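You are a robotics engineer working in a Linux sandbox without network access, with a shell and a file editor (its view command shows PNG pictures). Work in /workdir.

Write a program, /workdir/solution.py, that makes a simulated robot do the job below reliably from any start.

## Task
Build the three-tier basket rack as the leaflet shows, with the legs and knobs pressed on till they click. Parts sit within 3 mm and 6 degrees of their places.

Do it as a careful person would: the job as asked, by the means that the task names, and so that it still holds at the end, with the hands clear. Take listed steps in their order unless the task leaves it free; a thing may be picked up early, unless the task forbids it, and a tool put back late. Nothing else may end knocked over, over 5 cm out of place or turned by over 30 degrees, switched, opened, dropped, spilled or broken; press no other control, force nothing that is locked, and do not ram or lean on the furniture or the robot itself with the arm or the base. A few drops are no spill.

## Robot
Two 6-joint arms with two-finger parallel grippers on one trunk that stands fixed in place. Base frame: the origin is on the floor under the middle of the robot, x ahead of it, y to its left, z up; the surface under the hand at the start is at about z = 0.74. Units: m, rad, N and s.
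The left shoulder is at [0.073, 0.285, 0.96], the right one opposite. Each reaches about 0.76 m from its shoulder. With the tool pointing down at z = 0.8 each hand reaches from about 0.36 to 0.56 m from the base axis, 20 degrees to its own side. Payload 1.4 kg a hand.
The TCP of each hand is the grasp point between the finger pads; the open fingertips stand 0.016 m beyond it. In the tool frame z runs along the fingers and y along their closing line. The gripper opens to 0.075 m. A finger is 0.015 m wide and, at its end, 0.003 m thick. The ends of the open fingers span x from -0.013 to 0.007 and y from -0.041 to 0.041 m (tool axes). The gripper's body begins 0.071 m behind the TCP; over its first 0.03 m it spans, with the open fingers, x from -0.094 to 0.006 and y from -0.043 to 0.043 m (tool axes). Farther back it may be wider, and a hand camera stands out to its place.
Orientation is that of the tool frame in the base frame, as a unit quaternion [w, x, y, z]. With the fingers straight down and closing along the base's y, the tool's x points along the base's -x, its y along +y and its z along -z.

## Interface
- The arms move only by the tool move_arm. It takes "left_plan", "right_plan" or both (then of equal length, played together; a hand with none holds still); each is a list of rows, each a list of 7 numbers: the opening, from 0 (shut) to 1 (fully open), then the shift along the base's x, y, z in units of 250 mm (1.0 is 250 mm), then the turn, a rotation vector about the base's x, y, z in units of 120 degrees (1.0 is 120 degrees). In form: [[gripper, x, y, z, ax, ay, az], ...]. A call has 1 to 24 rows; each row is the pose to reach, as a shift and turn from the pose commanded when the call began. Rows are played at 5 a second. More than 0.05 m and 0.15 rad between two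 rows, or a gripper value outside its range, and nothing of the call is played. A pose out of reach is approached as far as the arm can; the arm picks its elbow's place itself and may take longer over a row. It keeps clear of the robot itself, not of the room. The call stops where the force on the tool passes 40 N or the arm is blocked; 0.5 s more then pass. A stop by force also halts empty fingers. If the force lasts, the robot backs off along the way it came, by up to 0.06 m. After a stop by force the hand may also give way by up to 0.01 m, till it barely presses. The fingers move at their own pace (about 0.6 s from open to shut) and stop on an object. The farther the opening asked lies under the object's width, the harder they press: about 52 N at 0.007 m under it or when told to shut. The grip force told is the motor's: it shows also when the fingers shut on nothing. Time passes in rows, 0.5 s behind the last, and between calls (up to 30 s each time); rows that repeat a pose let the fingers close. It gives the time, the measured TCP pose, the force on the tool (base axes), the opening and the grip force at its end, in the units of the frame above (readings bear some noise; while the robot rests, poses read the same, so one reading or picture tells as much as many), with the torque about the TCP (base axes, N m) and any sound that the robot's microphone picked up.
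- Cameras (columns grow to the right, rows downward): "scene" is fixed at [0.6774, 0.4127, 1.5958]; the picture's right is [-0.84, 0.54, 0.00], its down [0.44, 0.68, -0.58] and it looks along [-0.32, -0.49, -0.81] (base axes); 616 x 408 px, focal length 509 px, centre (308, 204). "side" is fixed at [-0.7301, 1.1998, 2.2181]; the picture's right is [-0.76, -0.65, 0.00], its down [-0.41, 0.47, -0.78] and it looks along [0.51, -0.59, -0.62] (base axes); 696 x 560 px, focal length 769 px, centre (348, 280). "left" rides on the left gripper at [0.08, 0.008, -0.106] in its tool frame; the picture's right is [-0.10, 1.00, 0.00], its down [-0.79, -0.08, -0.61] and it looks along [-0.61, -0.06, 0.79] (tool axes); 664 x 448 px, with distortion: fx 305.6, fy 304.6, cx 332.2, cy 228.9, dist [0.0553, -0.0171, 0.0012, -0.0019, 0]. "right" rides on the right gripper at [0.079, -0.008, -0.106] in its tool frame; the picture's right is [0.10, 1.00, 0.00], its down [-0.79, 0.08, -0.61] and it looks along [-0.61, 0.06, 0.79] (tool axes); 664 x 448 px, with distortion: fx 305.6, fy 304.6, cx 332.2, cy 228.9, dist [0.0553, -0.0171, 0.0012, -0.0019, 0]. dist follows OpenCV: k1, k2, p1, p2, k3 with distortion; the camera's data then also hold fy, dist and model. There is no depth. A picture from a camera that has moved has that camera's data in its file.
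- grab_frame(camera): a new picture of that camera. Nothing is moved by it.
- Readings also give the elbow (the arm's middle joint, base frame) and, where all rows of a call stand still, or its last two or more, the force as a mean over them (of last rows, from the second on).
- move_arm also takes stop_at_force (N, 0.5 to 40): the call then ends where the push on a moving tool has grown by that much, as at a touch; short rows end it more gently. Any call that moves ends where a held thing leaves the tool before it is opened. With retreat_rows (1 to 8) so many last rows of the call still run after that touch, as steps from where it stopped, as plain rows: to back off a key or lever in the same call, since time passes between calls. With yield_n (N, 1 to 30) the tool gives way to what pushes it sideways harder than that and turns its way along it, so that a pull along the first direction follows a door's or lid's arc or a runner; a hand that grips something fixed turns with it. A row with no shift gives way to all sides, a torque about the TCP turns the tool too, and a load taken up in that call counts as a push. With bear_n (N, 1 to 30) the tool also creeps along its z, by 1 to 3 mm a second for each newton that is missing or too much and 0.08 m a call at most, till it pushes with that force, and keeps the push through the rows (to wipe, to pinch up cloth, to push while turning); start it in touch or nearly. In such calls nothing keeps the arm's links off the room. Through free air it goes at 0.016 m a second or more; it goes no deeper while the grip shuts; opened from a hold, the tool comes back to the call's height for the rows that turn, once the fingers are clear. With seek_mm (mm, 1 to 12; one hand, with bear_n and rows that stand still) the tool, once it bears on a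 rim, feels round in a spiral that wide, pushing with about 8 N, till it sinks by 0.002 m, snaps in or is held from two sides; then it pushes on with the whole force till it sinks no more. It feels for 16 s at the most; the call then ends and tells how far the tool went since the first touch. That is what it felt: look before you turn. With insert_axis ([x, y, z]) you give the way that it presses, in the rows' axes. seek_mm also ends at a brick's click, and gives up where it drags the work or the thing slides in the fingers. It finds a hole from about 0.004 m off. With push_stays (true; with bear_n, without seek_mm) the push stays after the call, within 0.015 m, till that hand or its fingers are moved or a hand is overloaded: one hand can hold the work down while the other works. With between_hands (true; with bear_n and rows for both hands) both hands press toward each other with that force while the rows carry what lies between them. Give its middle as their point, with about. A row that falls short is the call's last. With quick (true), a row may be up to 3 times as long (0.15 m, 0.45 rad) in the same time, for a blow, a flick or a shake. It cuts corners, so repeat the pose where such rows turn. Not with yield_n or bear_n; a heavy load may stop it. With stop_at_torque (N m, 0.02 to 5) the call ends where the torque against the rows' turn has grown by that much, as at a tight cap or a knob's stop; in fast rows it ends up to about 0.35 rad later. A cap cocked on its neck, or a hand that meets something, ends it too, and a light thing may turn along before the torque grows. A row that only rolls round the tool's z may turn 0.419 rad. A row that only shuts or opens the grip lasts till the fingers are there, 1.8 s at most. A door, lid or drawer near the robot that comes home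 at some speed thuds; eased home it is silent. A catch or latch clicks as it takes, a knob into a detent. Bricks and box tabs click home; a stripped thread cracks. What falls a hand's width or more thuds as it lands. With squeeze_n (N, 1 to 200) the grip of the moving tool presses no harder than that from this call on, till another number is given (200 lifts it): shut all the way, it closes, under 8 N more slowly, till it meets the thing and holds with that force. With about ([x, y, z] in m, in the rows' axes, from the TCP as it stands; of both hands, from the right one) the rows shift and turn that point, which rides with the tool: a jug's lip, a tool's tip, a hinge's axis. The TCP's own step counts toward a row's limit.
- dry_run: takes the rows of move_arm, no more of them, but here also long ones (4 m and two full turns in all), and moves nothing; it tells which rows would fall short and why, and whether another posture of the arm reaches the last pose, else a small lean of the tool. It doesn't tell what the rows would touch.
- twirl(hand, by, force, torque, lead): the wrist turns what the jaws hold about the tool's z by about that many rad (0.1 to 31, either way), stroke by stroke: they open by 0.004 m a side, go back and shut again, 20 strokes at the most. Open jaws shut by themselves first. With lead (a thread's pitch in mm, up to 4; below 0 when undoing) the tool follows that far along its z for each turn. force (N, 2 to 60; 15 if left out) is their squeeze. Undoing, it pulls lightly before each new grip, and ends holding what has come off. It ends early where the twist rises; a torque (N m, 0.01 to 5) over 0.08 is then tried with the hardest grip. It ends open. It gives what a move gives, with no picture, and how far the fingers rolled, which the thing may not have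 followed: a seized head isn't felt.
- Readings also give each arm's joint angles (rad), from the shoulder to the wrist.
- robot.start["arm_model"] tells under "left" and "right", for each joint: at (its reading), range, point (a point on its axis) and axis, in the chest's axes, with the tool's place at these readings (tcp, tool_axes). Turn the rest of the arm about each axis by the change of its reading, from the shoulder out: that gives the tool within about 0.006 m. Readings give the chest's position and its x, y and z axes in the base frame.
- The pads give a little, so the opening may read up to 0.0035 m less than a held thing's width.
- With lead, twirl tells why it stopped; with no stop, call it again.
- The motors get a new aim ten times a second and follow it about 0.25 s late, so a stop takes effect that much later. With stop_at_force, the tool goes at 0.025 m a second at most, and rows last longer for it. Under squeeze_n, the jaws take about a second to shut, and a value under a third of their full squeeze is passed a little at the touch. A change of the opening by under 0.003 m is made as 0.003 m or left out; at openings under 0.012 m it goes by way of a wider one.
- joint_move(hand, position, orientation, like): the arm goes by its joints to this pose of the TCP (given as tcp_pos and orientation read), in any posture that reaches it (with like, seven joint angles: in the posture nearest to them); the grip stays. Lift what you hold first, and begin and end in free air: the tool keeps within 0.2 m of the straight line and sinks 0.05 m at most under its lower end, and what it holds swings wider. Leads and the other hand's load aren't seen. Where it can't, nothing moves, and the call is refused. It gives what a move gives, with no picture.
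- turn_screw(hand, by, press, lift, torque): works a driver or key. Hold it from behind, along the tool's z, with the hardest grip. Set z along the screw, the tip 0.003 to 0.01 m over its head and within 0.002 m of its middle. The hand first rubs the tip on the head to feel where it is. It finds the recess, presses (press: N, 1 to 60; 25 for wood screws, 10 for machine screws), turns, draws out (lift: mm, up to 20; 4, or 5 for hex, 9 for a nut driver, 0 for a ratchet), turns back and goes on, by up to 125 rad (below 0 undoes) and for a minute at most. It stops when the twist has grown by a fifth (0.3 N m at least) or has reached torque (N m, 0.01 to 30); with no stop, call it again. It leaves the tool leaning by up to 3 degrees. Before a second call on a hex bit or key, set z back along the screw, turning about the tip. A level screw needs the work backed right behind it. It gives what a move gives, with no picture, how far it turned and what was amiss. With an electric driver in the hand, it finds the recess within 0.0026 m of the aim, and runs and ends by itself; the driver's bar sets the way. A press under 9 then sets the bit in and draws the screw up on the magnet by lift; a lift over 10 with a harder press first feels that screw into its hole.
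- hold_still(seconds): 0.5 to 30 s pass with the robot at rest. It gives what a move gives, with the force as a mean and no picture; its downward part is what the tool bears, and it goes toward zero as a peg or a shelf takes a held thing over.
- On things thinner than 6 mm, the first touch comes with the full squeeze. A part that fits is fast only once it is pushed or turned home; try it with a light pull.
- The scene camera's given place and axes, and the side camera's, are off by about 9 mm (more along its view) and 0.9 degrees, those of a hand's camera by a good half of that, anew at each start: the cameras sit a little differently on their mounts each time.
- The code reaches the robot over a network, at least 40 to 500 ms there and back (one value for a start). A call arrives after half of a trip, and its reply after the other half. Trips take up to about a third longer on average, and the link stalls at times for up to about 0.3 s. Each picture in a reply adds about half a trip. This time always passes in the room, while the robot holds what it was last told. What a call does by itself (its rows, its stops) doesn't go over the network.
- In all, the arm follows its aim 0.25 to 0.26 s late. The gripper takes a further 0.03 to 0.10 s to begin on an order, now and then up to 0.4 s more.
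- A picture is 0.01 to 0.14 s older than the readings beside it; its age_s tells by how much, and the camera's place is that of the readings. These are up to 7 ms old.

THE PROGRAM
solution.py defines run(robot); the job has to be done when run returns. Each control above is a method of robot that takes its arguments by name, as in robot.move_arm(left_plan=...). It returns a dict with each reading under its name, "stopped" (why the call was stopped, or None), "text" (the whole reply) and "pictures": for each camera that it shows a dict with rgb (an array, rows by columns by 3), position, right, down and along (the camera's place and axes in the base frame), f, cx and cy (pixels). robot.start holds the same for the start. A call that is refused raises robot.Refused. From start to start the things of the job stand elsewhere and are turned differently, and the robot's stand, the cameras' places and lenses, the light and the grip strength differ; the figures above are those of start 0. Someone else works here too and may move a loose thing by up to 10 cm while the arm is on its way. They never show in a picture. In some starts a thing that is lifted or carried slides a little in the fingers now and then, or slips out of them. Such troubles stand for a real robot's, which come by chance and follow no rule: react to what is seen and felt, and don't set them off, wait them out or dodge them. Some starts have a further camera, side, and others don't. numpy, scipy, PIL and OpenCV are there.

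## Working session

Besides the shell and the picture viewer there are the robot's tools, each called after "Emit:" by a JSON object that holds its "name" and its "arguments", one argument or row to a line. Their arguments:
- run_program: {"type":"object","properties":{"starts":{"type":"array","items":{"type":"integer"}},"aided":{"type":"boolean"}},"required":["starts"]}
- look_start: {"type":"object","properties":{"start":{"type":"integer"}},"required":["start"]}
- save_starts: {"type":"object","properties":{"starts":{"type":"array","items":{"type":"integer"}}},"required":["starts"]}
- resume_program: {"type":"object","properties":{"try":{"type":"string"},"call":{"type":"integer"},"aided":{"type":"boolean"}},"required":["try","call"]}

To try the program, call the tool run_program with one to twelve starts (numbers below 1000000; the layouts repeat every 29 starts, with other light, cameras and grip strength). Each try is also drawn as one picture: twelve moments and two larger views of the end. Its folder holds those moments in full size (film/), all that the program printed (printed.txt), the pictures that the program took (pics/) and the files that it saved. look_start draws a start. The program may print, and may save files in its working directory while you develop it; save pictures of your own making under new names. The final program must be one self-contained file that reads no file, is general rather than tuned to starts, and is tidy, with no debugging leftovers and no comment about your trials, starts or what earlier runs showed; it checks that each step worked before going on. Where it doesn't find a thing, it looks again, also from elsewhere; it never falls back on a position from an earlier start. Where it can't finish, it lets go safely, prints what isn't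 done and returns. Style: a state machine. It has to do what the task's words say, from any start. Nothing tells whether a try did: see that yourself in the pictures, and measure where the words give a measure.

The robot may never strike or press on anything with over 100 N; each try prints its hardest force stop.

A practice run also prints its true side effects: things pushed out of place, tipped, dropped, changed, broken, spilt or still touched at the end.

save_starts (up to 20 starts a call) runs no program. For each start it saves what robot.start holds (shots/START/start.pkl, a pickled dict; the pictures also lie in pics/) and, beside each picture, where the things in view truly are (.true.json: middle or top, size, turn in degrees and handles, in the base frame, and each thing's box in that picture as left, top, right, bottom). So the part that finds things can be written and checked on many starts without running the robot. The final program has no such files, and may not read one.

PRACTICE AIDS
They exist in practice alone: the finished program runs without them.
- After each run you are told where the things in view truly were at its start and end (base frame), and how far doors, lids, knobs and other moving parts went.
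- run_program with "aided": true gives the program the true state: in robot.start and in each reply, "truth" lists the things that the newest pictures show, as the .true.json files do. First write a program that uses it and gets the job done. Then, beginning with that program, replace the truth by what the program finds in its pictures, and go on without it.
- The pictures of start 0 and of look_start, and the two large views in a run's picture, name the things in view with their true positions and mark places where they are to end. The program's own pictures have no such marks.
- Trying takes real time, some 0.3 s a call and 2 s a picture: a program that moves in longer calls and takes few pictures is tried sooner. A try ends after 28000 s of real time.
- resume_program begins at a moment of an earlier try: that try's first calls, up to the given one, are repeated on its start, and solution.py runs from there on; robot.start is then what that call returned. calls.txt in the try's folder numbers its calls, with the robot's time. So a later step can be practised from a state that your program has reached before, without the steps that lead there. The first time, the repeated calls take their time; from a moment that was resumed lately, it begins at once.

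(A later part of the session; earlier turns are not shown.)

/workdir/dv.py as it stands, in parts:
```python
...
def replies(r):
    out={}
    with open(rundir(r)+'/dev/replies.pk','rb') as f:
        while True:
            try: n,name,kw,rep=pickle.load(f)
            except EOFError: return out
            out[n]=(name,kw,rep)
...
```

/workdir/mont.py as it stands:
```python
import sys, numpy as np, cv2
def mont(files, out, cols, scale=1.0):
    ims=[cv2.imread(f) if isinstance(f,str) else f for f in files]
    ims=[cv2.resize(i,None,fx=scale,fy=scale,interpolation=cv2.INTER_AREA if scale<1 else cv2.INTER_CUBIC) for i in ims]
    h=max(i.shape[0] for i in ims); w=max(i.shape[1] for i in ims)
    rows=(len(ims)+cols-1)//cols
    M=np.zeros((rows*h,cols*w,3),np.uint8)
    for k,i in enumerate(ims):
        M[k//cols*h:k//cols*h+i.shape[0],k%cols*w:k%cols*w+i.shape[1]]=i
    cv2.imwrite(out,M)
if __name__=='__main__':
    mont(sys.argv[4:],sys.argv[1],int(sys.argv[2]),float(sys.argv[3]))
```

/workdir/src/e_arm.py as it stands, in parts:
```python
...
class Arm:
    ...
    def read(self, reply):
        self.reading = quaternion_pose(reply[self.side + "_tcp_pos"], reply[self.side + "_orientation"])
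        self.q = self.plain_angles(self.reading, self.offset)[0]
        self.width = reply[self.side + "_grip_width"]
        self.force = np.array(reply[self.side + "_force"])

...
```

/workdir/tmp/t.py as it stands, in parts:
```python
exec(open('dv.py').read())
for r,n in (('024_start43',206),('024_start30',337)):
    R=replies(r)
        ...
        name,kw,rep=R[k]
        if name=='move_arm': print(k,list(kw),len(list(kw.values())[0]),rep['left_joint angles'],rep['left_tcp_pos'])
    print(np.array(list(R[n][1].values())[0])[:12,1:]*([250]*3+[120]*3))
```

```bash
cd /workdir && cat src/g_find.py src/c_parts.py; cat dv.py ed.py lg.sh
```

```text
# ---------------------------------------------------------------- finding parts in a picture

BENCH_LOW, BENCH_HIGH = np.array([0.19, -0.78]), np.array([0.87, 0.62])
MADE_OUT = 0.55
UNUSUAL = 0.09


def loose(shift, turn, lift=0.7 * MM, lean=0.2 * DEG):
    """Standard deviations of a pose that is free mostly in the plane."""
    return np.array([shift, shift, lift, lean, lean, turn])


class Evidence:
    """How well one picture bears out a body at its pose."""

    def __init__(self, view, body, others):
        match = Match(view, body, others, False)
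        self.shown = self.edges = self.fill = self.spill = self.score = 0.0
        if match.outer.sum() < 12:
            return
        relative = inv(view.world()) @ body.world()
        self.shown = len(match.points) / max(len(body.shape.in_sight(inv(relative)[:3, 3])[0]), 1)
        match.search(1.5)
        self.edges = np.average((np.abs(match.errors()) < 1.0) & (match.weights > 0), weights=0.4 + 0.6 * match.outer)
        pixels, normals = view.project(match.in_camera())[match.outer], match.normals[match.outer]
        like = view.likeness(body.colour)
        self.fill = (sample(like, pixels[:, None] - normals[:, None] * [[2], [3.5], [5]]) > 0).any(1).mean()
        self.spill = (sample(like, pixels[:, None] + normals[:, None] * [[2.5], [4]]) > 0.3).all(1).mean()
        self.score = 0.6 * self.edges + 0.4 * self.fill - 0.5 * self.spill + 0.08 * (body.kind is HOLDER)


def lattice(*steps):
    """Nudges on a grid, given by (largest, step) in mm or degrees for each of the six axes, or 0 for none."""
    ticks = [np.arange(-step[0], step[0] + 0.01, step[1]) if step else [0.0] for step in steps]
    return np.stack(np.meshgrid(*ticks), -1).reshape(-1, 6) * ([MM] * 3 + [DEG] * 3)


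def locate(view, bodies, free, others, searches, least=MADE_OUT):
    """Fit the bodies in several ways from the same start, and keep the fit that bears the first of them out best. A
    search is a reach in pixels, or a lattice of nudges to be tried on the first free node."""
    nodes, best = list(free), None
    priors = [node.place for node in nodes]
    for search in searches:
        spreads, reach = dict(free), search
        if not np.isscalar(search):
            spreads[nodes[0]], reach = np.maximum(free[nodes[0]], search.max(0) / 3), 3
            view.scan(bodies, others, nodes[0], search, spreads[nodes[0]])
        Fit([view], spreads, bodies, others, reach)
        seen = Evidence(view, bodies[0], others)
        if not best or seen.edges > best[0].edges + 0.04:
            best = seen, [node.place for node in nodes]
        for node, prior in zip(nodes, priors):
            node.place = prior
        if best[0].edges > 0.76:
            break
    for node, place in zip(nodes, best[1] if best[0].edges >= least else priors):
        node.place = place
    return best[0]


LEG_SIDES = np.vstack([ring(0, 0, z * MM, (10 if z < 60 else 5.5) * MM, 14) for z in range(2, 72, 4)])
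LEG_MOUTH = np.vstack([ring(0, 0, 0, radius * MM, 8) for radius in (1.5, 3.5)])
ROLLS = lattice((24, 2), (4, 4 / 3), 0, 0, 0, (8, 4))
NUDGES = lattice((4, 1), (4, 1), 0, 0, 0, (6, 2))


def shading(view, leg, others, nudges):
    """The poses of a lying leg for nudges along, across and round it, and how well the picture has each white on
    top, dark in the socket and not white beyond its outline."""
    eye = apply(inv(leg.place), view.world()[:3, 3])
    top = LEG_SIDES[unit(LEG_SIDES * [1, 1, 0]) @ leg.place[2, :3] > 0.4]
    top = top[(leg.shape.hit(eye, top - eye) > 1 - 1.5 * MM / np.linalg.norm(eye)) & view.unhidden(leg, top, others)]
    top = top[view.shown(apply(inv(view.world()) @ leg.place, top))[1]]
    rim, _, normals, outer = view.outline(leg, others)
    frame = flat_pose(*leg.middle(), math.atan2(leg.place[1, 2], leg.place[0, 2]))
    places = frame @ poses(nudges[:, :3], turns(nudges[:, 5], 2)) @ inv(frame) @ leg.place
    if len(top) < 8 or outer.sum() < 16:
        return places, np.zeros(len(places))
    cameras = inv(view.world()) @ places

    def share(colour, points, aside=0):
        pixels = view.project(points @ np.swapaxes(cameras[:, :3, :3], 1, 2) + cameras[:, None, :3, 3]) + aside
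        return (1 + sample(view.likeness(colour), pixels).mean(1)) / 2

    socket, stud = np.clip(np.array([-1, 1]) * unit(eye)[2] / 2 - 0.1, 0, 0.25)
    return places, (share("white", top) - share("white", rim[outer][::2], 2 * normals[outer][::2])
                    - socket * (1 - share("dark", LEG_MOUTH)) - stud * share("dark", LEG_MOUTH + leg.shape.high * EZ))


def settle(view, part, others, free, searches):
    """Fit a loose part to a picture. A lying leg has too faint an outline, and is fitted by its shading, both ways round."""
    if part.kind is not LEG or abs(part.place[2, 2]) > 0.5:
        return locate(view, [part] + part.contents, free, others, searches, 0)
    fits, priors = [], [node.place for node in free]
    for turn in (0, math.pi):
        part.place = pose(part.middle()) @ flat_pose(0, 0, 0, turn) @ pose(-part.middle()) @ part.place
        for _ in range(2):
            places, scores = shading(view, part, others, ROLLS)
            part.place = places[(scores - 0.1 * np.abs(ROLLS) @ [1, 1, 0, 0, 0, 0.05]).argmax()]
        seen = locate(view, [part], {**free, part: np.minimum(free[part], loose(2 * MM, 3 * DEG))}, others, (3, NUDGES), 0)
        seen.score = 0.35 * seen.edges + 0.65 * shading(view, part, others, np.zeros((1, 6)))[1][0]
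        fits.append((seen, [node.place for node in free]))
        for node, prior in zip(free, priors):
            node.place = prior
    seen, places = fits[int(fits[1][0].score > fits[0][0].score + 0.01)]
    for node, place in zip(free, places):
        node.place = place
    return seen


def unexplained(view, colour, known):
    """The likeness to a colour, without what the known bodies account for or may hide."""
    like = view.likeness(colour)
    for body in known:
        mask = view.silhouette(body.shape, body.world())
        if body.colour == colour:
            like[cv2.dilate(mask, disc(3)) > 0] = 0
        else:
            like[(mask > 0) & (like < 0)] *= 0.3
    return like


class Blob:
    """A patch of one colour, in a window of the picture that is scaled to suit a kind of part."""

    def __init__(self, view, kind, like, mask, floor):
        self.view, self.kind, self.floor = view, kind, floor
        self.centre = np.array([columns.mean(), rows.mean()])
        self.point = view.point_at(self.centre, floor + min(kind.shape.middle[2], 0.02))
        if self.point is None or (self.point[:2] < BENCH_LOW).any() or (self.point[:2] > BENCH_HIGH).any():
            self.point = None
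            return
        seen = apply(inv(view.world()), self.point)
        reach = kind.shape.radius * view.focus[0] * np.linalg.norm(seen) / seen[2] ** 2
        self.scale, self.rim = min(1.0, 36 / reach), disc(int(min(reach, 36) / 6) + 1)
        self.area = len(rows) * self.scale ** 2
        self.low = np.array([columns.min(), rows.min()]) - 1.5 * reach
        size = ((np.array([columns.max(), rows.max()]) + 1.5 * reach - self.low) * self.scale).astype(int)
        near = np.where(cv2.dilate(mask, disc(3)) > 0, like, np.minimum(like, 0))
        to_window = np.c_[np.eye(2) * self.scale, (0.5 - self.low) * self.scale - 0.5]
        self.like, self.unlike = (cv2.warpAffine(cv2.blur(np.maximum(sign * near, 0), (round(1 / self.scale),) * 2),
                                                 to_window, tuple(int(n) for n in size)) for sign in (1, -1))

    def drawn(self, place):
        return self.view.silhouette(self.kind.shape, place, self.scale, self.low, self.like.shape)

    def slid(self, place, start, end):
        """The pose slid along its floor as from one pixel to another."""
        start, end = (self.view.point_at(pixel, self.point[2]) for pixel in (start, end))
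        return None if start is None or end is None else pose(end - start) @ place

    def guess(self, rest, yaw):
        """The pose of this rest and yaw whose silhouette overlaps the patch best, and that overlap."""
        place = flat_pose(self.point[0], self.point[1], self.floor, yaw) @ rest
        for _ in range(2):
            mask = self.drawn(place)
            m = cv2.moments(mask * (self.like + self.unlike + 0.05))
            if m["m00"] < 3 or self.area < 0.15 * m["m00"]:
                return 0.0, place
            centre = self.low + np.array([m["m10"], m["m01"]]) / m["m00"] / self.scale
            place = self.slid(place, centre, self.centre)
            if place is None:
                return 0.0, place
        mask = self.drawn(place)
        wide = cv2.dilate(mask, self.rim)
        x, y, w, h = cv2.boundingRect(wide)
        if w < 3:
            return 0.0, place
        mask, wide = (a[y:y + h, x:x + w].astype(np.float32) for a in (mask, wide))
        inside, wrong, whole = (cv2.matchTemplate(a, b, cv2.TM_CCORR)
                                for a, b in ((self.like, mask), (self.unlike, mask), (self.like, wide)))
        overlap = inside / (whole + wrong + 0.2 * (mask.sum() - inside - wrong) + 1)
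        _, best, _, at = cv2.minMaxLoc(overlap)
        place = self.slid(place, self.centre, self.centre + (np.array(at) - [x, y]) / self.scale)
        return (0.0 if place is None else best), place

    def guesses(self, rests):
        if self.point is None:
            return []
        return [self.guess(rest, yaw) for rest in rests
                for yaw in np.arange(0, 2 * math.pi / (self.kind.fold if abs(rest[2, 2]) > 0.99 else 1), 15 * DEG)]


def floor_under(view, mask, known):
    """The level of the basket's floor, or else the bench, on which a patch of the picture lies."""
    pixel, floors = np.argwhere(mask).mean(0)[::-1], [TABLE]
    for basket in known:
        if basket.kind is BASKET and basket.world()[2, 2] > 0.99:
            floor = basket.world()[2, 3] + FLOOR
            point = view.point_at(pixel, floor + 8 * MM)
            if point is not None and (np.abs(apply(inv(basket.world()), point)[:2]) < POSTS[-1, :2]).all():
                floors.append(floor)
    return max(floors)


def find(view, kind, colour, known, rests=None, free=None, least=0.7, level=TABLE):
    """The parts of a kind that a picture shows besides the known bodies, best first."""
    found = []
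    like = unexplained(view, colour, known)
    if kind is HOLDER:
        like = np.maximum(like, cv2.morphologyEx(np.minimum(like, 1), cv2.MORPH_CLOSE, disc(14)))
    solid = cv2.morphologyEx((like > 0.3).astype(np.uint8), cv2.MORPH_CLOSE, disc(1))
    count, labels, stats, _ = cv2.connectedComponentsWithStats(solid)
    blobs = [(labels == k).astype(np.uint8) for k in range(1, count) if stats[k, 4] > 40]
    while blobs:
        blob = blobs.pop()
        floor = level if kind in (BASKET, HOLDER) else floor_under(view, blob, known)
        options = Blob(view, kind, like, blob, floor).guesses(rests or kind.rests)
        options.sort(key=lambda option: -option[0])
        tried, best = [], None
        for score, place in options:
            if score < max(0.4, options[0][0] - 0.18) or len(tried) == 4:
                break
            if any(kind.alike(place, other) for other in tried):
                continue
            tried.append(place)
            part = Part(kind, colour, place)
            seen = settle(view, part, known + found + part.contents, {part: loose(0.01, 0.2) if free is None else free},
                          (12 if kind.shape.radius > 0.04 else 7,))
            part.score = seen.score - 0.1 * (1 - seen.shown) - UNUSUAL * kind.tipped(place)
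            if seen.shown > 0.4 and part.score > (best.score if best else least):
                part.distance = np.linalg.norm(part.middle() - view.world()[:3, 3]) / seen.shown ** 0.5
                part.place, best = kind.level(part.place, place) if free is None else part.place, part
        if best:
            found.append(best)
            taken = cv2.dilate(view.silhouette(kind.shape, best.place), disc(2)) > 0
            like[taken] = 0
            if (blob[taken] > 0).any() and blob[~taken].sum() > 0.25 * blob[taken].sum():
                blobs.append(blob * ~taken)
    return sorted(found, key=lambda part: -part.score)


# ---------------------------------------------------------------- the parts

TABLE = 0.74
HOLED = ("green", "yellow", "red", "blue", "black")
COLOURS = {  # tests on light, blueness, redness, and on the first two against the bench nearby
    "green": lambda light, blue, red, lift, tint: [(0.15 * np.clip(light + 0.6, 0, 0.4) - red - 0.16) / 0.1,
                                                   (0.2 - blue - red * 0.2) / 0.1],
    "red": lambda light, blue, red, lift, tint: [(red - 0.45) / 0.15],
    "yellow": lambda light, blue, red, lift, tint: [(-blue - 0.5) / 0.2, (0.42 - red) / 0.08, (red + 0.1) / 0.08,
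                                                    (-blue - 2.6 * red) / 0.1],
    "blue": lambda light, blue, red, lift, tint: [(blue - 0.45) / 0.15],
    "wood": lambda light, blue, red, lift, tint: [(-blue - 0.13) / 0.06, (red - 0.07) / 0.04, (0.5 - red) / 0.08,
                                                  (blue + 3.2 * red) / 0.08, (-blue - 0.6 * red) / 0.08],
    "black": lambda light, blue, red, lift, tint: [(2.4 * np.clip(blue, 0, 0.25) - light - 0.85) / 0.2, (blue + 0.24) / 0.08,
                                                   (0.5 - blue) / 0.1, (0.21 - np.abs(red + 0.03)) / 0.06],
    "white": lambda light, blue, red, lift, tint: [(tint - 0.032) / 0.02 + lift / 0.16, (0.16 - blue) / 0.03,
                                                   (0.085 - np.abs(red)) / 0.03, (light + 0.55) / 0.15,
                                                   (tint + 0.04) / 0.03],
    "dark": lambda light, blue, red, lift, tint: [(-lift - 0.4) / 0.15],
    "bench": lambda light, blue, red, lift, tint: [(0.04 - np.abs(tint)) / 0.015, (0.05 - np.abs(red)) / 0.02,
                                                   (light + 0.7) / 0.15],
}


def basket_shape(post=10.9, deck=41.5, stud=5.4, top=53.6, wx=94.55, wy=64.55, wall=3.1, rim=41.9, floor=5.9):
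    s = Shape(2.5)
    for i in (-1, 1):
        for j in (-1, 1):
            s.cylinder(i * 90, j * 60, (0, deck), post)
            s.cylinder(i * 90, j * 60, (deck, top - 1.2), stud)
            s.cylinder(i * 90, j * 60, (top - 1.2, top), stud - 1.2, (False, True))
        s.box((-90, 90), (i * wy, i * (wy - wall)), (1.8, rim))
        s.box((i * wx, i * (wx - wall)), (-60, 60), (1.8, rim))
        s.box((-5, 5), (i * 56, i * 62), (floor, 39), edges=False)
    s.box((wall - wx, wx - wall), (wall - wy, wy - wall), (1.8, floor))
    return s.finish()


def leg_shape(radius=10.0, body=59.7, stud=5.5, top=71.7, bevel=1.2):
    s = Shape(1.5)
    s.cylinder(0, 0, (0, body), radius)
    s.cylinder(0, 0, (body, top - bevel), stud, (True, False))
    s.circle(0, 0, 0, 7.2)
    s.cylinder(0, 0, (top - bevel, top), stud - bevel, (False, True))
    return s.finish()


def knob_shape(radius=10.68, side=16.0, top=24.0):
    s = Shape(1.0)
    s.cylinder(0, 0, (0, side), radius, (True, False))
    s.dome(side, radius, top - side)
    return s.finish()


def divider_shape(half=60.6, thick=1.5, top=34.0, tab=46.0, tab_foot=22.0, tab_top=16.0):
    s = Shape(2.0)
    s.box((-half, half), (-thick, thick), (0, top), edges=False)
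    grip = [(-tab_foot, top), (tab_foot, top), (tab_top, tab), (-tab_top, tab)]
    s.prism(*[[(x, y, z) for x, z in grip] for y in (-thick, thick)], edges=False)
    side = [(half, 0), (half, top), (tab_foot, top), (tab_top, tab)]
    outline = side + [(-x, z) for x, z in side[::-1]]
    for k, (x, z) in enumerate(outline):
        for y in (-thick, thick):
            s.line((x, y, z), (outline[k - 1][0], y, outline[k - 1][1]))
        s.line((x, -thick, z), (x, thick, z))
    return s.finish()


def holder_shape(half=67.8, wide=50.0, base=7.6, pitch=36.0, pocket=6.9, top=21.7, length=66.5):
    s = Shape(2.5)
    s.box((-half, half), (-wide, wide), (0, base))
    for y in (-pitch, 0, pitch):
        s.box((-length, length), (y - pocket, y + pocket), (base, top))
    return s.finish()


def cup_shape(half=29.0, deep=18.0, wall=3.0, rim=36.8, top=44.6, reach=25.1, lip=3.0, low=25.8, under=41.6):
    s = Shape(2.0)
    s.box((-half, half), (-deep, wall - deep), (0, rim), edges=False)
    s.box((-half, half), (deep - wall, deep), (0, top), edges=False)
    for i in (-1, 1):
        s.box((i * half, i * (half - wall)), (-deep, deep), (0, rim), edges=False)
    s.box((-half, half), (-deep, deep), (0, wall), edges=False)
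    s.box((-half, half), (deep - wall, reach), (under, top), edges=False)
    s.box((-half, half), (reach - lip, reach), (low, top), edges=False)
    side = [(-deep, rim), (-deep, 0), (deep, 0), (deep, under), (reach - lip, under), (reach - lip, low), (reach, low),
            (reach, top), (deep - wall, top), (deep - wall, rim)]
    for k, (y, z) in enumerate(side):
        for x in (-half, half):
            s.line((x, y, z), (x, *side[k - 1]))
        s.line((-half, y, z), (half, y, z)) if k < 9 else None
    inner = half - wall
    s.line((-inner, wall - deep, rim), (inner, wall - deep, rim))
    for x in (-inner, inner):
        s.line((x, wall - deep, rim), (x, deep - wall, rim))
    return s.finish()


# z, back, front, inner and outer face of a finger whose pad lies at y = 0 (tool axes, mm)
FINGER = np.array([(-62, -78.0, 7.7, 4.1, 26.2), (-50, -65.0, 7.56, 2.9, 21.28), (-40, -54.0, 7.45, 1.95, 17.18),
                   (-30, -43.25, 7.34, 1.0, 13.09), (-20, -32.65, 7.23, 0, 8.99), (-13, -28.15, 7.15, 0, 6.24),
                   (-5, -23.05, 7.07, 0, 4.84), (3, -17.75, 6.98, 0, 3.5), (10, -11.35, 6.9, 0, 2.31),
                   (13.6, -8.2, 6.75, 0, 1.7)])


def finger_shape(side):
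    s = Shape(1.0)
    cuts = [[(x, side * y, z) for x, y in ((back, inner), (back, outer), (front, outer), (front, inner))]
            for z, back, front, inner, outer in FINGER]
    for k, (near, far) in enumerate(zip(cuts, cuts[1:])):
        s.prism(near, far, edges=False)
        if 0 < k < 8:
            s.line(near[2], far[2])
        if k > 3:
            s.line(near[0], far[0])
    s.line(cuts[-1][2], cuts[-1][3])
    return s.finish()


def palm_shape():
    s = Shape()
    for y in range(-52, 52, 13):
        s.box((-92, 9), (y, y + 13), (-100, -62), edges=False)
    return s.finish()


def trunk_shape():
    s = Shape(50)
    s.box((-130, 170), (-440, 440), (760, 835), edges=False)
    s.cylinder(-50, 0, (830, 1600), 55)
    for side in (-1, 1):
        s.cylinder(60, side * 300, (830, 1000), 55)
    return s.finish()


FINGERS = {side: finger_shape(side) for side in (-1, 1)}
PALM = palm_shape()
TRUNK = trunk_shape()
import pickle,glob,time,os,sys
for f in sorted(glob.glob('/workdir/src/[a-w]_*.py'))+['/workdir/src/z_dev.py']: exec(compile(open(f).read(),f,'exec'))
sys.path.insert(0,'/workdir')
from mont import mont
def rundir(r): return sorted(glob.glob(f'/workdir/runs/{r}*'),key=len)[0]
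def replies(r):
    out={}
    with open(rundir(r)+'/dev/replies.pk','rb') as f:
        while True:
            try: n,name,kw,rep=pickle.load(f)
            except EOFError: return out
            out[n]=(name,kw,rep)
class Replay:
    def __init__(s,r):
        s.rep=replies(r); s.start=pickle.load(open(rundir(r)+'/dev/start.pk','rb')); s.Refused=Exception
    def __getattr__(s,name):
        def call(**kw):
            if DEV['calls'] not in s.rep: raise SystemExit('replay over')
            n,k,rep=s.rep[DEV['calls']]
            if n!=name or (name=='grab_frame' and k!=kw): raise SystemExit(f'replay diverged at {DEV["calls"]}: {n} vs {name}')
            return dict(rep,pictures={c:dict(p,rgb=cv2.imdecode(p['rgb'],1)) for c,p in rep['pictures'].items()})
        return call
def load(r,call,name='*'):
    os.makedirs('/workdir/tmp/d',exist_ok=True)
    f=sorted(glob.glob(rundir(r)+f'/dev/s{call:04d}_{name}.pk'),key=os.path.getmtime)[0]
    return restore(f,Recorder(Replay(r)))
def scatter(pts,xr,yr,title='',size=(330,230)):
    im=np.full((size[1],size[0],3),255,np.uint8); P=lambda x,y:(int((x-xr[0])/(xr[1]-xr[0])*size[0]),int((yr[1]-y)/(yr[1]-yr[0])*size[1]))
    for y in np.linspace(*yr,7)[1:-1]: cv2.line(im,P(xr[0],y),P(xr[1],y),(225,225,225),1); cv2.putText(im,f'{y:.3g}',P(xr[0],y),0,.35,(0,0,0),1)
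    for x in np.linspace(*xr,5)[1:-1]: cv2.putText(im,f'{x:.2g}',(P(x,0)[0],size[1]-3),0,.35,(0,0,0),1)
    C=dict(r=(0,0,255),b=(255,0,0),g=(0,160,0),y=(0,200,220),k=(0,0,0))
    for x,y,c,m in pts: cv2.drawMarker(im,P(x,y),C[c],cv2.MARKER_DIAMOND if m else cv2.MARKER_TILTED_CROSS,6,1)
    cv2.putText(im,title,(40,12),0,.4,(0,0,0),1); cv2.rectangle(im,(0,0),(size[0]-1,size[1]-1),(0,0,0),1); return im
def pic(r,call,R={}):
    if r not in R: R.clear(); R[r]=replies(r)
    return cv2.imdecode(list(R[r][call][2]['pictures'].values())[0]['rgb'],1)[...,::-1].copy()
def topmap(job,extra=(),k=5):
    W=job.world; h=np.logical_and.accumulate(W.unknown,2).sum(2)
    im=np.full(h.shape+(3,),255,np.uint8); im[W.cleanness<=0]=(200,230,255); im[h>0]=np.stack([200-h*9]*3,-1)[h>0]
    im=cv2.resize(im[::-1,::-1],None,fx=k,fy=k,interpolation=cv2.INTER_NEAREST)
    P=lambda p:np.stack([(BENCH_HIGH[1]-p[...,1])/CELL*k+k/2,(BENCH_HIGH[0]-p[...,0])/CELL*k+k/2],-1).astype(np.int32)
    C=dict(green=(0,160,0),yellow=(0,200,230),red=(0,0,220),blue=(255,0,0),white=(255,0,255),black=(0,0,0),wood=(40,90,150))
    for b in W.bodies(): cv2.polylines(im,[cv2.convexHull(P(apply(b.world(),b.shape.corners)))],True,C[b.colour],1)
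    cv2.polylines(im,[cv2.convexHull(P(apply(job.foreman.site.world(),BASKET.shape.corners)))],True,(255,255,0),1)
    for a in W.arms: cv2.circle(im,tuple(int(v) for v in P(a.foot)),int(.6/CELL*k),(200,200,0),1)
    cv2.line(im,tuple(int(v) for v in P(np.array([W.near,1]))),tuple(int(v) for v in P(np.array([W.near,-1]))),(0,128,0),1)
    for p in extra: cv2.circle(im,tuple(int(v) for v in P(np.asarray(p))),2,(0,0,255),-1)
    return im
import re
def events(pat,runs):
    out=[]
    for d in sorted(glob.glob(f'/workdir/runs/{runs}')):
        for l in open(d+'/log.txt'):
            if re.search(pat,l): out.append((os.path.basename(d),int(l[1:].split()[0]),l.strip()))
    return out
_RC={}
class CachedReplay(Replay):
    def __init__(s,r):
        if r not in _RC: _RC.clear(); _RC[r]=Replay(r)
        s.__dict__.update(_RC[r].__dict__)
def rerun(r,call,quiet=True):
    """run again the state that was active at this call; returns job, last view, exception"""
    fs=[f for f in sorted(glob.glob(rundir(r)+'/dev/s[0-9]*.pk'),key=lambda f:(os.path.basename(f)[:5],os.path.getmtime(f))) if int(os.path.basename(f)[1:5])<call]
    job,state=restore(fs[-1],Recorder(CachedReplay(r))); views=[]; look=job.rig.look
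    def spy(arm):
        v=look(arm); v.fixed=v.world(); views.append(v); return v
    job.rig.look=spy; import io; DEV['log']=io.StringIO() if quiet else None; err=None
    try: state()
    except (Trouble,SystemExit) as e: err=e
    job.text=DEV['log'].getvalue() if quiet else ''; DEV['log']=None
    return job,views,err
def crop(v,bodies,centre,others=(),half=60,size=200,text=''):
    u=v.project(apply(inv(v.world()),centre)); s=size/2/half
    M=np.array([[s,0,size/2-s*u[0]],[0,s,size/2-s*u[1]]]); im=cv2.warpAffine(v.rgb[...,::-1].astype(np.uint8),M,(size,size),flags=cv2.INTER_CUBIC)
    for b in bodies:
        for p in v.outline(b,list(others))[1][::2]: cv2.circle(im,tuple(int(x*16) for x in M@[*p,1]),9,(255,0,255),-1,cv2.LINE_AA,4)
    cv2.putText(im,text,(2,11),0,.38,(0,0,255),1,cv2.LINE_AA); return im
def sheet(ims,cols=6,path='/workdir/tmp/a.png'):
    ims=list(ims)+[np.zeros_like(ims[0])]*(-len(ims)%cols)
    cv2.imwrite(path,np.vstack([np.hstack(ims[k:k+cols]) for k in range(0,len(ims),cols)]))
def sub(f,a,b,n=1):
    f='/workdir/src/'+f if not f.startswith('/') else f
    import glob
    f=glob.glob(f+'*')[0] if not f.endswith('.py') else f
    s=open(f).read(); assert a in s,(f,a); assert n==0 or s.count(a)==1,(f,a,s.count(a)); open(f,'w').write(s.replace(a,b))
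def between(f,a,b,new):
    import glob
    f=glob.glob('/workdir/src/'+f+'*')[0]
    s=open(f).read(); assert s.count(a)==1,(f,a,s.count(a)); i=s.index(a); j=s.index(b,i+1) if b else len(s); open(f,'w').write(s[:i]+new+s[j:])
#!/bin/bash
# lg.sh RUN [from-call] [to-call]
awk -v a=${2:-0} -v b=${3:-99999} '{n=substr($1,2)+0} n>=a && n<=b' runs/$1*/log.txt | grep -v "  sag \|STATE \|blocking \[\]" | sed 's/array//g; s/  */ /g; s/\[ /[/g; s/ [0-9]*c\]/]/' | cut -c1-${W:-190}
```

```bash
cd /workdir && cat > t20.py <<'EOF'
exec(open('dv.py').read())
import collections
for r,c in (('024_start30',378),('024_start30',337),('024_start43',206)):
    R=replies(r); n,kw,rep=R[c]
    print(r,c,[l for l in rep['text'].split('\n') if 'reach' in l], [k for k in rep.keys()][:40] if c==378 else '')
    k=list(kw)[0]; print(k,len(kw[k])); 
    if c==206:
        print(np.array(kw[k]).round(3)); 
        for j in (204,205,206,207): print(j,R[j][0],R[j][2].get('left_joint angles'),R[j][2].get('right_joint angles'), R[j][2].get('stopped'))
EOF
python3 t20.py; ls runs | tail -14
```

```text
024_start30 378 ['right hand out of reach, approached as far as the arm can: row 1 (row 1: the arm is stretched; short by 0.007 m and 0.052 rad)'] ['stopped', 'text', 'time', 'left_tcp_pos', 'left_orientation', 'left_force', 'left_wrist_torque', 'left_grip_width', 'left_finger_force', 'left_joint angles', 'left_elbow', 'right_tcp_pos', 'right_orientation', 'right_force', 'right_wrist_torque', 'right_grip_width', 'right_finger_force', 'right_joint angles', 'right_elbow', 'right hand out of reach, approached as far as the arm can', "right joints allow a turn about the tool's z of", 'chest position', 'chest axes', 'stops so far', 'pictures']
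right_plan 24
024_start30 337 ['left hand out of reach, approached as far as the arm can: row 11 (row 11: joint 4 at its end (1 is at the shoulder); short by 0.006 m and 0.07 rad)'] 
left_plan 23
024_start43 206 ['left hand out of reach, approached as far as the arm can: row 4 (row 4: joint 4 at its end (1 is at the shoulder); short by 0.006 m and 0.0 rad)'] 
left_plan 6
[[ 0.48  0.    0.03  0.01  0.    0.01 -0.  ]
 [ 0.48  0.01  0.04  0.04  0.    0.01 -0.  ]
 [ 0.48  0.03  0.06  0.07  0.    0.01 -0.  ]
 [ 0.48  0.04  0.07  0.1   0.    0.01 -0.  ]
 [ 0.48  0.05  0.08  0.12  0.    0.01 -0.  ]
 [ 0.48  0.05  0.09  0.13  0.    0.01 -0.  ]]
204 move_arm [-0.182, 1.216, 0.0, 1.004, 1.396, 1.194, 0.012] [-0.175, -0.105, 0.0, 1.555, 1.504, 1.567, -0.003] None
205 move_arm [-0.18, 1.216, 0.0, 1.004, 1.396, 1.194, 0.01] [-0.175, -0.105, 0.0, 1.555, 1.504, 1.567, -0.003] None
206 move_arm [-0.204, 1.244, 0.0, 0.846, 1.532, 1.203, -0.009] [-0.175, -0.105, 0.0, 1.555, 1.504, 1.567, -0.005] None
207 grab_frame None None None
023_start5
023_start8
024_start30
024_start31
024_start33
024_start35
024_start36
024_start37
024_start39
024_start42
024_start43
024_start46
024_start52
024_start53
```

```bash
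cd /workdir && grep -h "PLAN RAKE" runs/02*/log.txt | wc -l; for d in runs/02*; do grep -H "PLAN RAKE\|raked" $d/log.txt | sed 's/runs.//; s/.log.txt//; s/  */ /g' | cut -c1-170; done | head -70; cat sv.py | head -40; cat sim.py
```

```text
104
023_start17:[72 173s 20c] PLAN RAKE leg [657. 354.] l c4.1 at[676. 356. 759.] tilt32 roll-33 pull35 beyond26
023_start17:[80 193s 21c] PLAN RAKE leg [656. 354.] l c3.9 at[677. 356. 758.] tilt26 roll96 pull35 beyond26
023_start17:[86 213s 22c] raked [ 7.46 2.04 9.53 0.02 -1.94 -0.13] [ 7.1 -0.1 -2.5]
023_start17:[106 259s 25c] PLAN RAKE leg [645. 353.] l c3.1 at[666. 355. 758.] tilt20 roll95 pull60 beyond26
023_start17:[113 281s 26c] raked [ 6.81 1.1 6.56 -0.03 -1.75 0.06] [ 5.7 1.1 -2.2]
023_start17:[117 288s 27c] PLAN RAKE basket [ 827. -419.] r c4.3 at[ 750. -407. 781.] tilt44 roll96 pull60 beyond68
023_start17:[124 309s 27c] raked [ 7.67 -0.94 10.85 -0.3 -2.01 0. ] [ 6.6 -1.8 -0.5]
023_start17:[132 330s 28c] PLAN RAKE basket [ 782. -409.] r c4.0 at[ 704. -397. 783.] tilt29 roll-97 pull60 beyond71
023_start17:[139 351s 28c] raked [ 8.3 -2. 11.42 -0.47 -2.44 -0.01] [10.7 -1.4 -2.2]
023_start18:[81 193s 25c] PLAN RAKE leg [667. -38.] r c3.7 at[686. -30. 757.] tilt41 roll98 pull60 beyond29
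023_start18:[87 211s 25c] raked [10.44 2.52 14.69 1.1 -2.73 -0.41] [ 7.1 2.3 -1.3]
023_start18:[91 218s 26c] PLAN RAKE leg [633. -48.] r c3.4 at[652. -40. 757.] tilt32 roll88 pull60 beyond27
023_start18:[96 234s 26c] raked [10.5 2.93 13.26 1.05 -2.75 -0.24] [ 9. 3.2 -1.3]
023_start18:[103 250s 28c] PLAN RAKE leg [664. 37.] l c4.7 at[656. 41. 758.] tilt35 roll-64 pull35 beyond1
023_start18:[111 274s 28c] raked [-0.88 -2.93 0.73 -0.64 0.32 -0.33] [ 5.7 -2.5 -2.2]
023_start18:[115 283s 29c] PLAN RAKE leg [647. 44.] l c3.6 at[666. 35. 758.] tilt38 roll-64 pull60 beyond29
023_start18:[120 300s 29c] raked [ 6.07 -2.69 7.07 -0.52 -1.47 0.08] [ 4.6 -2.3 -1.3]
023_start18:[213 521s 40c] PLAN RAKE leg [616. 59.] l c3.5 at[622. 56. 758.] tilt23 roll-93 pull60 beyond12
023_start18:[218 537s 40c] raked [11.33 -4.89 11. -1.13 -2.33 0.02] [ 5.3 -2.8 -0.5]
023_start20:[90 196s 22c] PLAN RAKE leg [650. -24.] r c3.6 at[676. -12. 757.] tilt38 roll98 pull60 beyond37
023_start20:[96 213s 23c] PLAN RAKE leg [650. -26.] r c3.6 at[676. -14. 756.] tilt41 roll-85 pull60 beyond37
023_start20:[106 236s 24c] PLAN RAKE leg [637. -16.] l c3.7 at[651. -24. 757.] tilt44 roll-66 pull60 beyond26
023_start20:[113 256s 24c] raked [ 4.64 -2.75 6.78 -0.61 -1.24 0.35] [ 0.6 -0.6 0. ]
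023_start20:[118 265s 25c] PLAN RAKE leg [604. 7.] l c3.3 at[621. -3. 758.] tilt26 roll-95 pull60 beyond26
023_start20:[125 283s 26c] raked [ 8.57 -4.48 9.26 -1.09 -1.98 0.32] [10.2 -5.5 -2.6]
023_start20:[127 286s 26c] PLAN RAKE leg [682. 59.] l c3.7 at[698. 53. 757.] tilt41 roll98 pull60 beyond26
023_start20:[135 307s 27c] PLAN RAKE leg [681. 57.] l c4.2 at[696. 51. 757.] tilt47 roll69 pull60 beyond26
023_start20:[144 329s 27c] PLAN RAKE leg [680. 56.] r c4.4 at[667. 48. 757.] tilt44 roll99 pull60 beyond6
023_start20:[153 352s 28c] PLAN RAKE leg [682. 56.] r c4.5 at[667. 48. 756.] tilt50 roll-65 pull60 beyond7
023_start20:[160 371s 28c] raked [-0.02 -0.6 -0.81 0.04 -0.11 0.23] [ 5.7 2.7 -2.9]
023_start20:[170 394s 30c] PLAN RAKE leg [718. 32.] l c5.0 at[715. 33. 756.] tilt53 roll-66 pull35 beyond8
023_start20:[176 408s 31c] PLAN RAKE leg [704. 43.] l c4.7 at[719. 37. 755.] tilt50 roll89 pull60 beyond26
023_start20:[182 427s 31c] raked [11.2 0.17 16.72 -0.95 -3.05 0.63] [ 9.5 -3.9 -4. ]
023_start20:[186 433s 32c] PLAN RAKE leg [676. 54.] r c4.7 at[688. 62. 753.] tilt59 roll90 pull60 beyond27
023_start20:[197 461s 33c] PLAN RAKE leg [682. 57.] l c4.8 at[689. 55. 757.] tilt41 roll-65 pull35 beyond17
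023_start20:[203 480s 33c] raked [ 5.46 0.35 7.64 -0.43 -1.54 -0. ] [ 9.3 -3.8 -3.8]
023_start20:[221 516s 37c] PLAN RAKE leg [612. 88.] r c3.8 at[633. 103. 756.] tilt47 roll99 pull60 beyond36
023_start20:[228 531s 37c] PLAN RAKE leg [611. 89.] r c4.8 at[633. 104. 755.] tilt47 roll89 pull60 beyond36
023_start20:[236 551s 39c] PLAN RAKE leg [610. 88.] r c4.3 at[598. 80. 758.] tilt35 roll98 pull60 beyond7
023_start20:[246 578s 41c] PLAN RAKE leg [607. 91.] r c4.8 at[595. 82. 758.] tilt38 roll-65 pull35 beyond7
023_start20:[255 603s 41c] raked [ 6.75 7.07 14.88 1.7 -2.32 -0.04] [ 5.8 4.4 -1.1]
023_start23:[111 246s 33c] PLAN RAKE leg [638. 67.] l c3.3 at[656. 60. 758.] tilt29 roll95 pull60 beyond26
023_start23:[117 262s 33c] raked [ 7.33 -1.43 9.27 -0.64 -1.49 0.01] [ 5. -2.8 -0.4]
023_start23:[130 296s 37c] PLAN RAKE knob [ 742. -160.] r c3.9 at[ 758. -156. 756.] tilt50 roll-96 pull60 beyond28
023_start23:[138 317s 37c] raked [ 6.77 1.01 12.68 0.71 -2.38 -0.13] [ 7.3 2.1 -2.9]
023_start23:[150 343s 40c] PLAN RAKE leg [729. 72.] l c4.3 at[708. 79. 757.] tilt41 roll96 pull60 beyond13
023_start23:[157 363s 41c] raked [-0.77 0.05 -1.24 0.13 0.07 0.04] [ 6.8 -2.4 -2.5]
023_start23:[169 390s 43c] PLAN RAKE leg [724. 79.] l c5.0 at[703. 86. 757.] tilt47 roll66 pull35 beyond13
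023_start23:[192 444s 48c] PLAN RAKE leg [604. 79.] l c3.1 at[624. 71. 758.] tilt20 roll95 pull60 beyond26
023_start23:[198 462s 48c] raked [ 4.77 -0.87 6.24 -0.56 -1.41 -0.11] [ 6. -3.1 -1.9]
023_start23:[210 490s 52c] PLAN RAKE leg [725. 79.] l c4.6 at[705. 86. 757.] tilt38 roll96 pull60 beyond13
023_start23:[216 505s 52c] raked [ 0.18 -0.23 -0.19 0.05 0.01 0.03] [ 5.8 -2.3 -2.4]
023_start23:[229 534s 54c] PLAN RAKE leg [721. 89.] l c4.6 at[700. 95. 757.] tilt38 roll96 pull60 beyond13
023_start23:[235 552s 55c] raked [-0.73 -0.46 0.4 0.11 -0.12 -0.16] [ 5.4 -2.3 -1.5]
023_start23:[245 573s 58c] PLAN RAKE leg [719. 91.] l c4.5 at[698. 97. 758.] tilt35 roll95 pull60 beyond14
023_start23:[251 588s 58c] raked [ 0.36 -0.13 0.72 0.03 -0.09 -0.07] [ 5.6 -2.3 -2. ]
023_start23:[263 614s 60c] PLAN RAKE leg [716. 91.] l c4.3 at[740. 84. 756.] tilt50 roll96 pull60 beyond36
023_start23:[268 627s 61c] raked [ 5.94 -3.04 13.53 -0.78 -2.35 -0.12] [ 6.8 -1.6 -2.3]
023_start23:[278 650s 63c] PLAN RAKE leg [707. 95.] l c4.3 at[685. 102. 759.] tilt41 roll-34 pull60 beyond14
023_start23:[283 663s 64c] raked [ 3.16 5.31 -1.35 0.03 -1.09 0.88] [-1.4 0.7 -1.7]
023_start23:[295 689s 66c] PLAN RAKE leg [708. 101.] l c4.1 at[737. 92. 756.] tilt47 roll96 pull60 beyond40
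023_start23:[302 708s 66c] raked [ 5.06 -3.21 9.37 -0.48 -1.62 -0.2 ] [ 5.9 -1.8 -2.2]
023_start23:[313 728s 69c] PLAN RAKE leg [674. 111.] l c4.5 at[688. 107. 757.] tilt38 roll95 pull35 beyond24
023_start23:[319 746s 69c] raked [ 4.28 -2.07 5.72 -0.69 -1.43 -0.05] [ 9.8 -4.5 -2.7]
023_start23:[330 770s 72c] PLAN RAKE leg [653. 129.] r c5.2 at[645. 123. 755.] tilt53 roll99 pull35 beyond1
023_start23:[367 860s 80c] PLAN RAKE leg [654. 130.] r c5.1 at[635. 116. 755.] tilt50 roll-86 pull35 beyond13
023_start23:[393 923s 85c] PLAN RAKE leg [651. 133.] r c5.9 at[642. 127. 755.] tilt59 roll-66 pull35 beyond1
023_start23:[418 984s 91c] PLAN RAKE leg [653. 131.] r c6.2 at[644. 125. 754.] tilt56 roll89 pull35 beyond1
023_start24:[111 236s 34c] PLAN RAKE leg [715. 434.] l c3.8 at[731. 437. 757.] tilt47 roll69 pull60 beyond26
023_start24:[119 256s 35c] PLAN RAKE leg [710. 80.] l c4.2 at[689. 87. 757.] tilt41 roll68 pull60 beyond13
exec(open('dv.py').read())
import json
def surveyed(S):
    for run in ('022','021','020','019'):
        d=f'/workdir/runs/{run}_start{S}'
        if os.path.isdir(d):
            fs=sorted(glob.glob(d+'/dev/s*_take.pk'))
            if fs:
                n=os.path.basename(fs[0])[:5]; f=d+f'/dev/{n}_decide.pk'
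            else: f=sorted(glob.glob(d+'/dev/s*_decide.pk'))[-1]
            return f
class NoRobot:
    start={}
def world_of(S): return restore(surveyed(S),NoRobot())[0]
def truth(S):
    out=[]
    for f in glob.glob(f'/workdir/shots/{S}/pics/*.true.json'):
        for t in json.load(open(f))['things']:
            if not any(t['name']==o['name'] and np.allclose(t['centre'],o['centre'],atol=2e-3) for o in out): out.append(t)
    return out
NAMES={'rack basket':'basket','basket divider':'divider','cutlery cup':'cup','rack leg':'leg','rack knob':'knob'}
def true_world(S):
    """surveyed world with legs put right by truth and false parts dropped"""
    job=world_of(S); W=job.world; T=truth(S)
    W.parts=[p for p in W.parts if p.trust()>=SURE or p.kind is HOLDER or (p.kind is KNOB and p.middle()[1]<0.3) or (p.kind is LEG and p.middle()[0]<0.76 and p.middle()[1]<0.5)]
    legs=[t for t in T if t['name']=='rack leg']
    if len(legs)==8:
        W.parts=[p for p in W.parts if p.kind is not LEG]
        for t in legs:
            rest=LEG.rests[0]; y0=math.atan2(rest[1,2],rest[0,2])
            W.parts.append(Part(LEG,'white',flat_pose(*t['centre'][:2],TABLE,t['yaw']*DEG-y0)@rest))
    knobs=sorted((p for p in W.parts if p.kind is KNOB),key=lambda p:-p.trust())
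    W.parts=[p for p in W.parts if p not in knobs[4:]]
    for p in W.parts: p.credits=1.0
    return job
exec(open('sv.py').read())
import io
SR=np.random.default_rng(0)
def draw(self,arm,path,opening,shake):
    arm.q=np.array(path[-1]); arm.aim=arm.q-arm.sag
    if opening is not None and not arm.held: arm.opening=arm.width=min(opening,OPEN)
    arm.update(); ST['len']+=length_of(path)
Rig.draw=draw
def grip(self,arm,opening): arm.opening=arm.width=opening
Rig.grip=grip
def push(self,arm,q,point,force,shake=0): self.clicks+=np.linalg.norm(force)>10
Rig.push=push
Rig.look=lambda self,arm:None
_close=Hands.close
def close(self,arm,part,grasp,place):
    self.rig.grip=lambda a,o: setattr(a,'width',grasp.width); _close(self,arm,part,grasp,place); del self.rig.grip
Hands.close=close
Hands.find_held=lambda s,v,a:True
Hands.sight=lambda s,a,seat=None,held=True:None
Hands.peek=lambda s,a,seat:None
Hands.check=lambda s,a,p,seat:True
Scout.focus=lambda s,a,p,l=0:None
def search(s):
    for p in s.world.parts: p.credits=1
Scout.search=search
Scout.observe=lambda s,v,f=None:None
class OK: edges=score=shown=1
locate=lambda *a:OK
_rake=Hands.rake
def rake(self,stroke):
    part=stroke.at; _rake(self,stroke)
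    d=(stroke.tools[2]-stroke.tools[1])[:3,3]*SR.uniform(0.5,0.9)
    m=part.middle(); part.place=pose(m+d)@flat_pose(0,0,0,SR.normal(0,0.2))@pose(-m)@part.place; part.credits=1; self.world.parts.append(part)
Hands.rake=rake
ST={}
def perturb(job,n):
    W=job.world
    for _ in range(n):
        p=job.foreman.loose_parts()[SR.integers(len(job.foreman.loose_parts()))]; old=p.place
        for _ in range(100):
            a=SR.uniform(0,6.28); m=apply(old,p.shape.middle); p.place=pose(m+SR.uniform(.03,.1)*np.array([math.cos(a),math.sin(a),0]))@flat_pose(0,0,0,SR.normal(0,0.5))@pose(-m)@old
            pts=apply(p.place,floor_points(p.kind))
            if W.bare(pts).all() and pts[:,0].min()>W.near and min(np.linalg.norm((p.middle()-a.foot)[:2]) for a in W.arms)<.69 and all(cdist(pts[:,:2],apply(o.world(),floor_points(o.kind))[:,:2]).min()>.014 for o in W.parts if o is not p): break
        else: p.place=old
def simulate(S,seed=0,verbose=False):
    global SR,print
    job=true_world(S); SR=np.random.default_rng(seed+S); job.looks=0; job.troubles=job.detours=0
    if seed: perturb(job,4)
    RANDOM.bit_generator.state=np.random.default_rng(seed).bit_generator.state
    ST.update(len=0); out=io.StringIO(); DEV['log']=out; t0=time.process_time()
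    say=print; print=lambda *a: log('PRINT',*a)
    import signal
    def late(*a): raise TimeoutError
    signal.signal(signal.SIGALRM,late); signal.alarm(int(os.environ.get('CAP',270)))
    try: job.run(job.decide)
    except Exception: log('CRASH',traceback.format_exc())
    signal.alarm(0); print=say; L=out.getvalue().split('\n'); open(f'tmp/sim_{S}_{seed}.txt','w').write(out.getvalue())
    P=[l for l in L if ' PLAN ' in l]; pr=[l.split('PRINT ')[1] for l in L if 'PRINT' in l]
    mx=max([float(x[1:]) for l in P if 'SEAT' in l for x in l.split('SEAT')[1].split()[1:2]]+[0])
    print(S,seed,'site',job.foreman.site.place[:2,3],'aside',sum(' spot ' in l for l in P)-1,'rake',sum('RAKE' in l for l in P),'pass',sum('pass' in l for l in P),'maxput',mx,f'cpu {time.process_time()-t0:.0f}','CRASH'*('CRASH' in out.getvalue()),[p[:60] for p in dict.fromkeys(pr) if p!='The rack is built.'],flush=True)
    return job
if __name__=='__main__':
    for S in eval(sys.argv[1]): simulate(S,int(sys.argv[2]) if len(sys.argv)>2 else 0)
```

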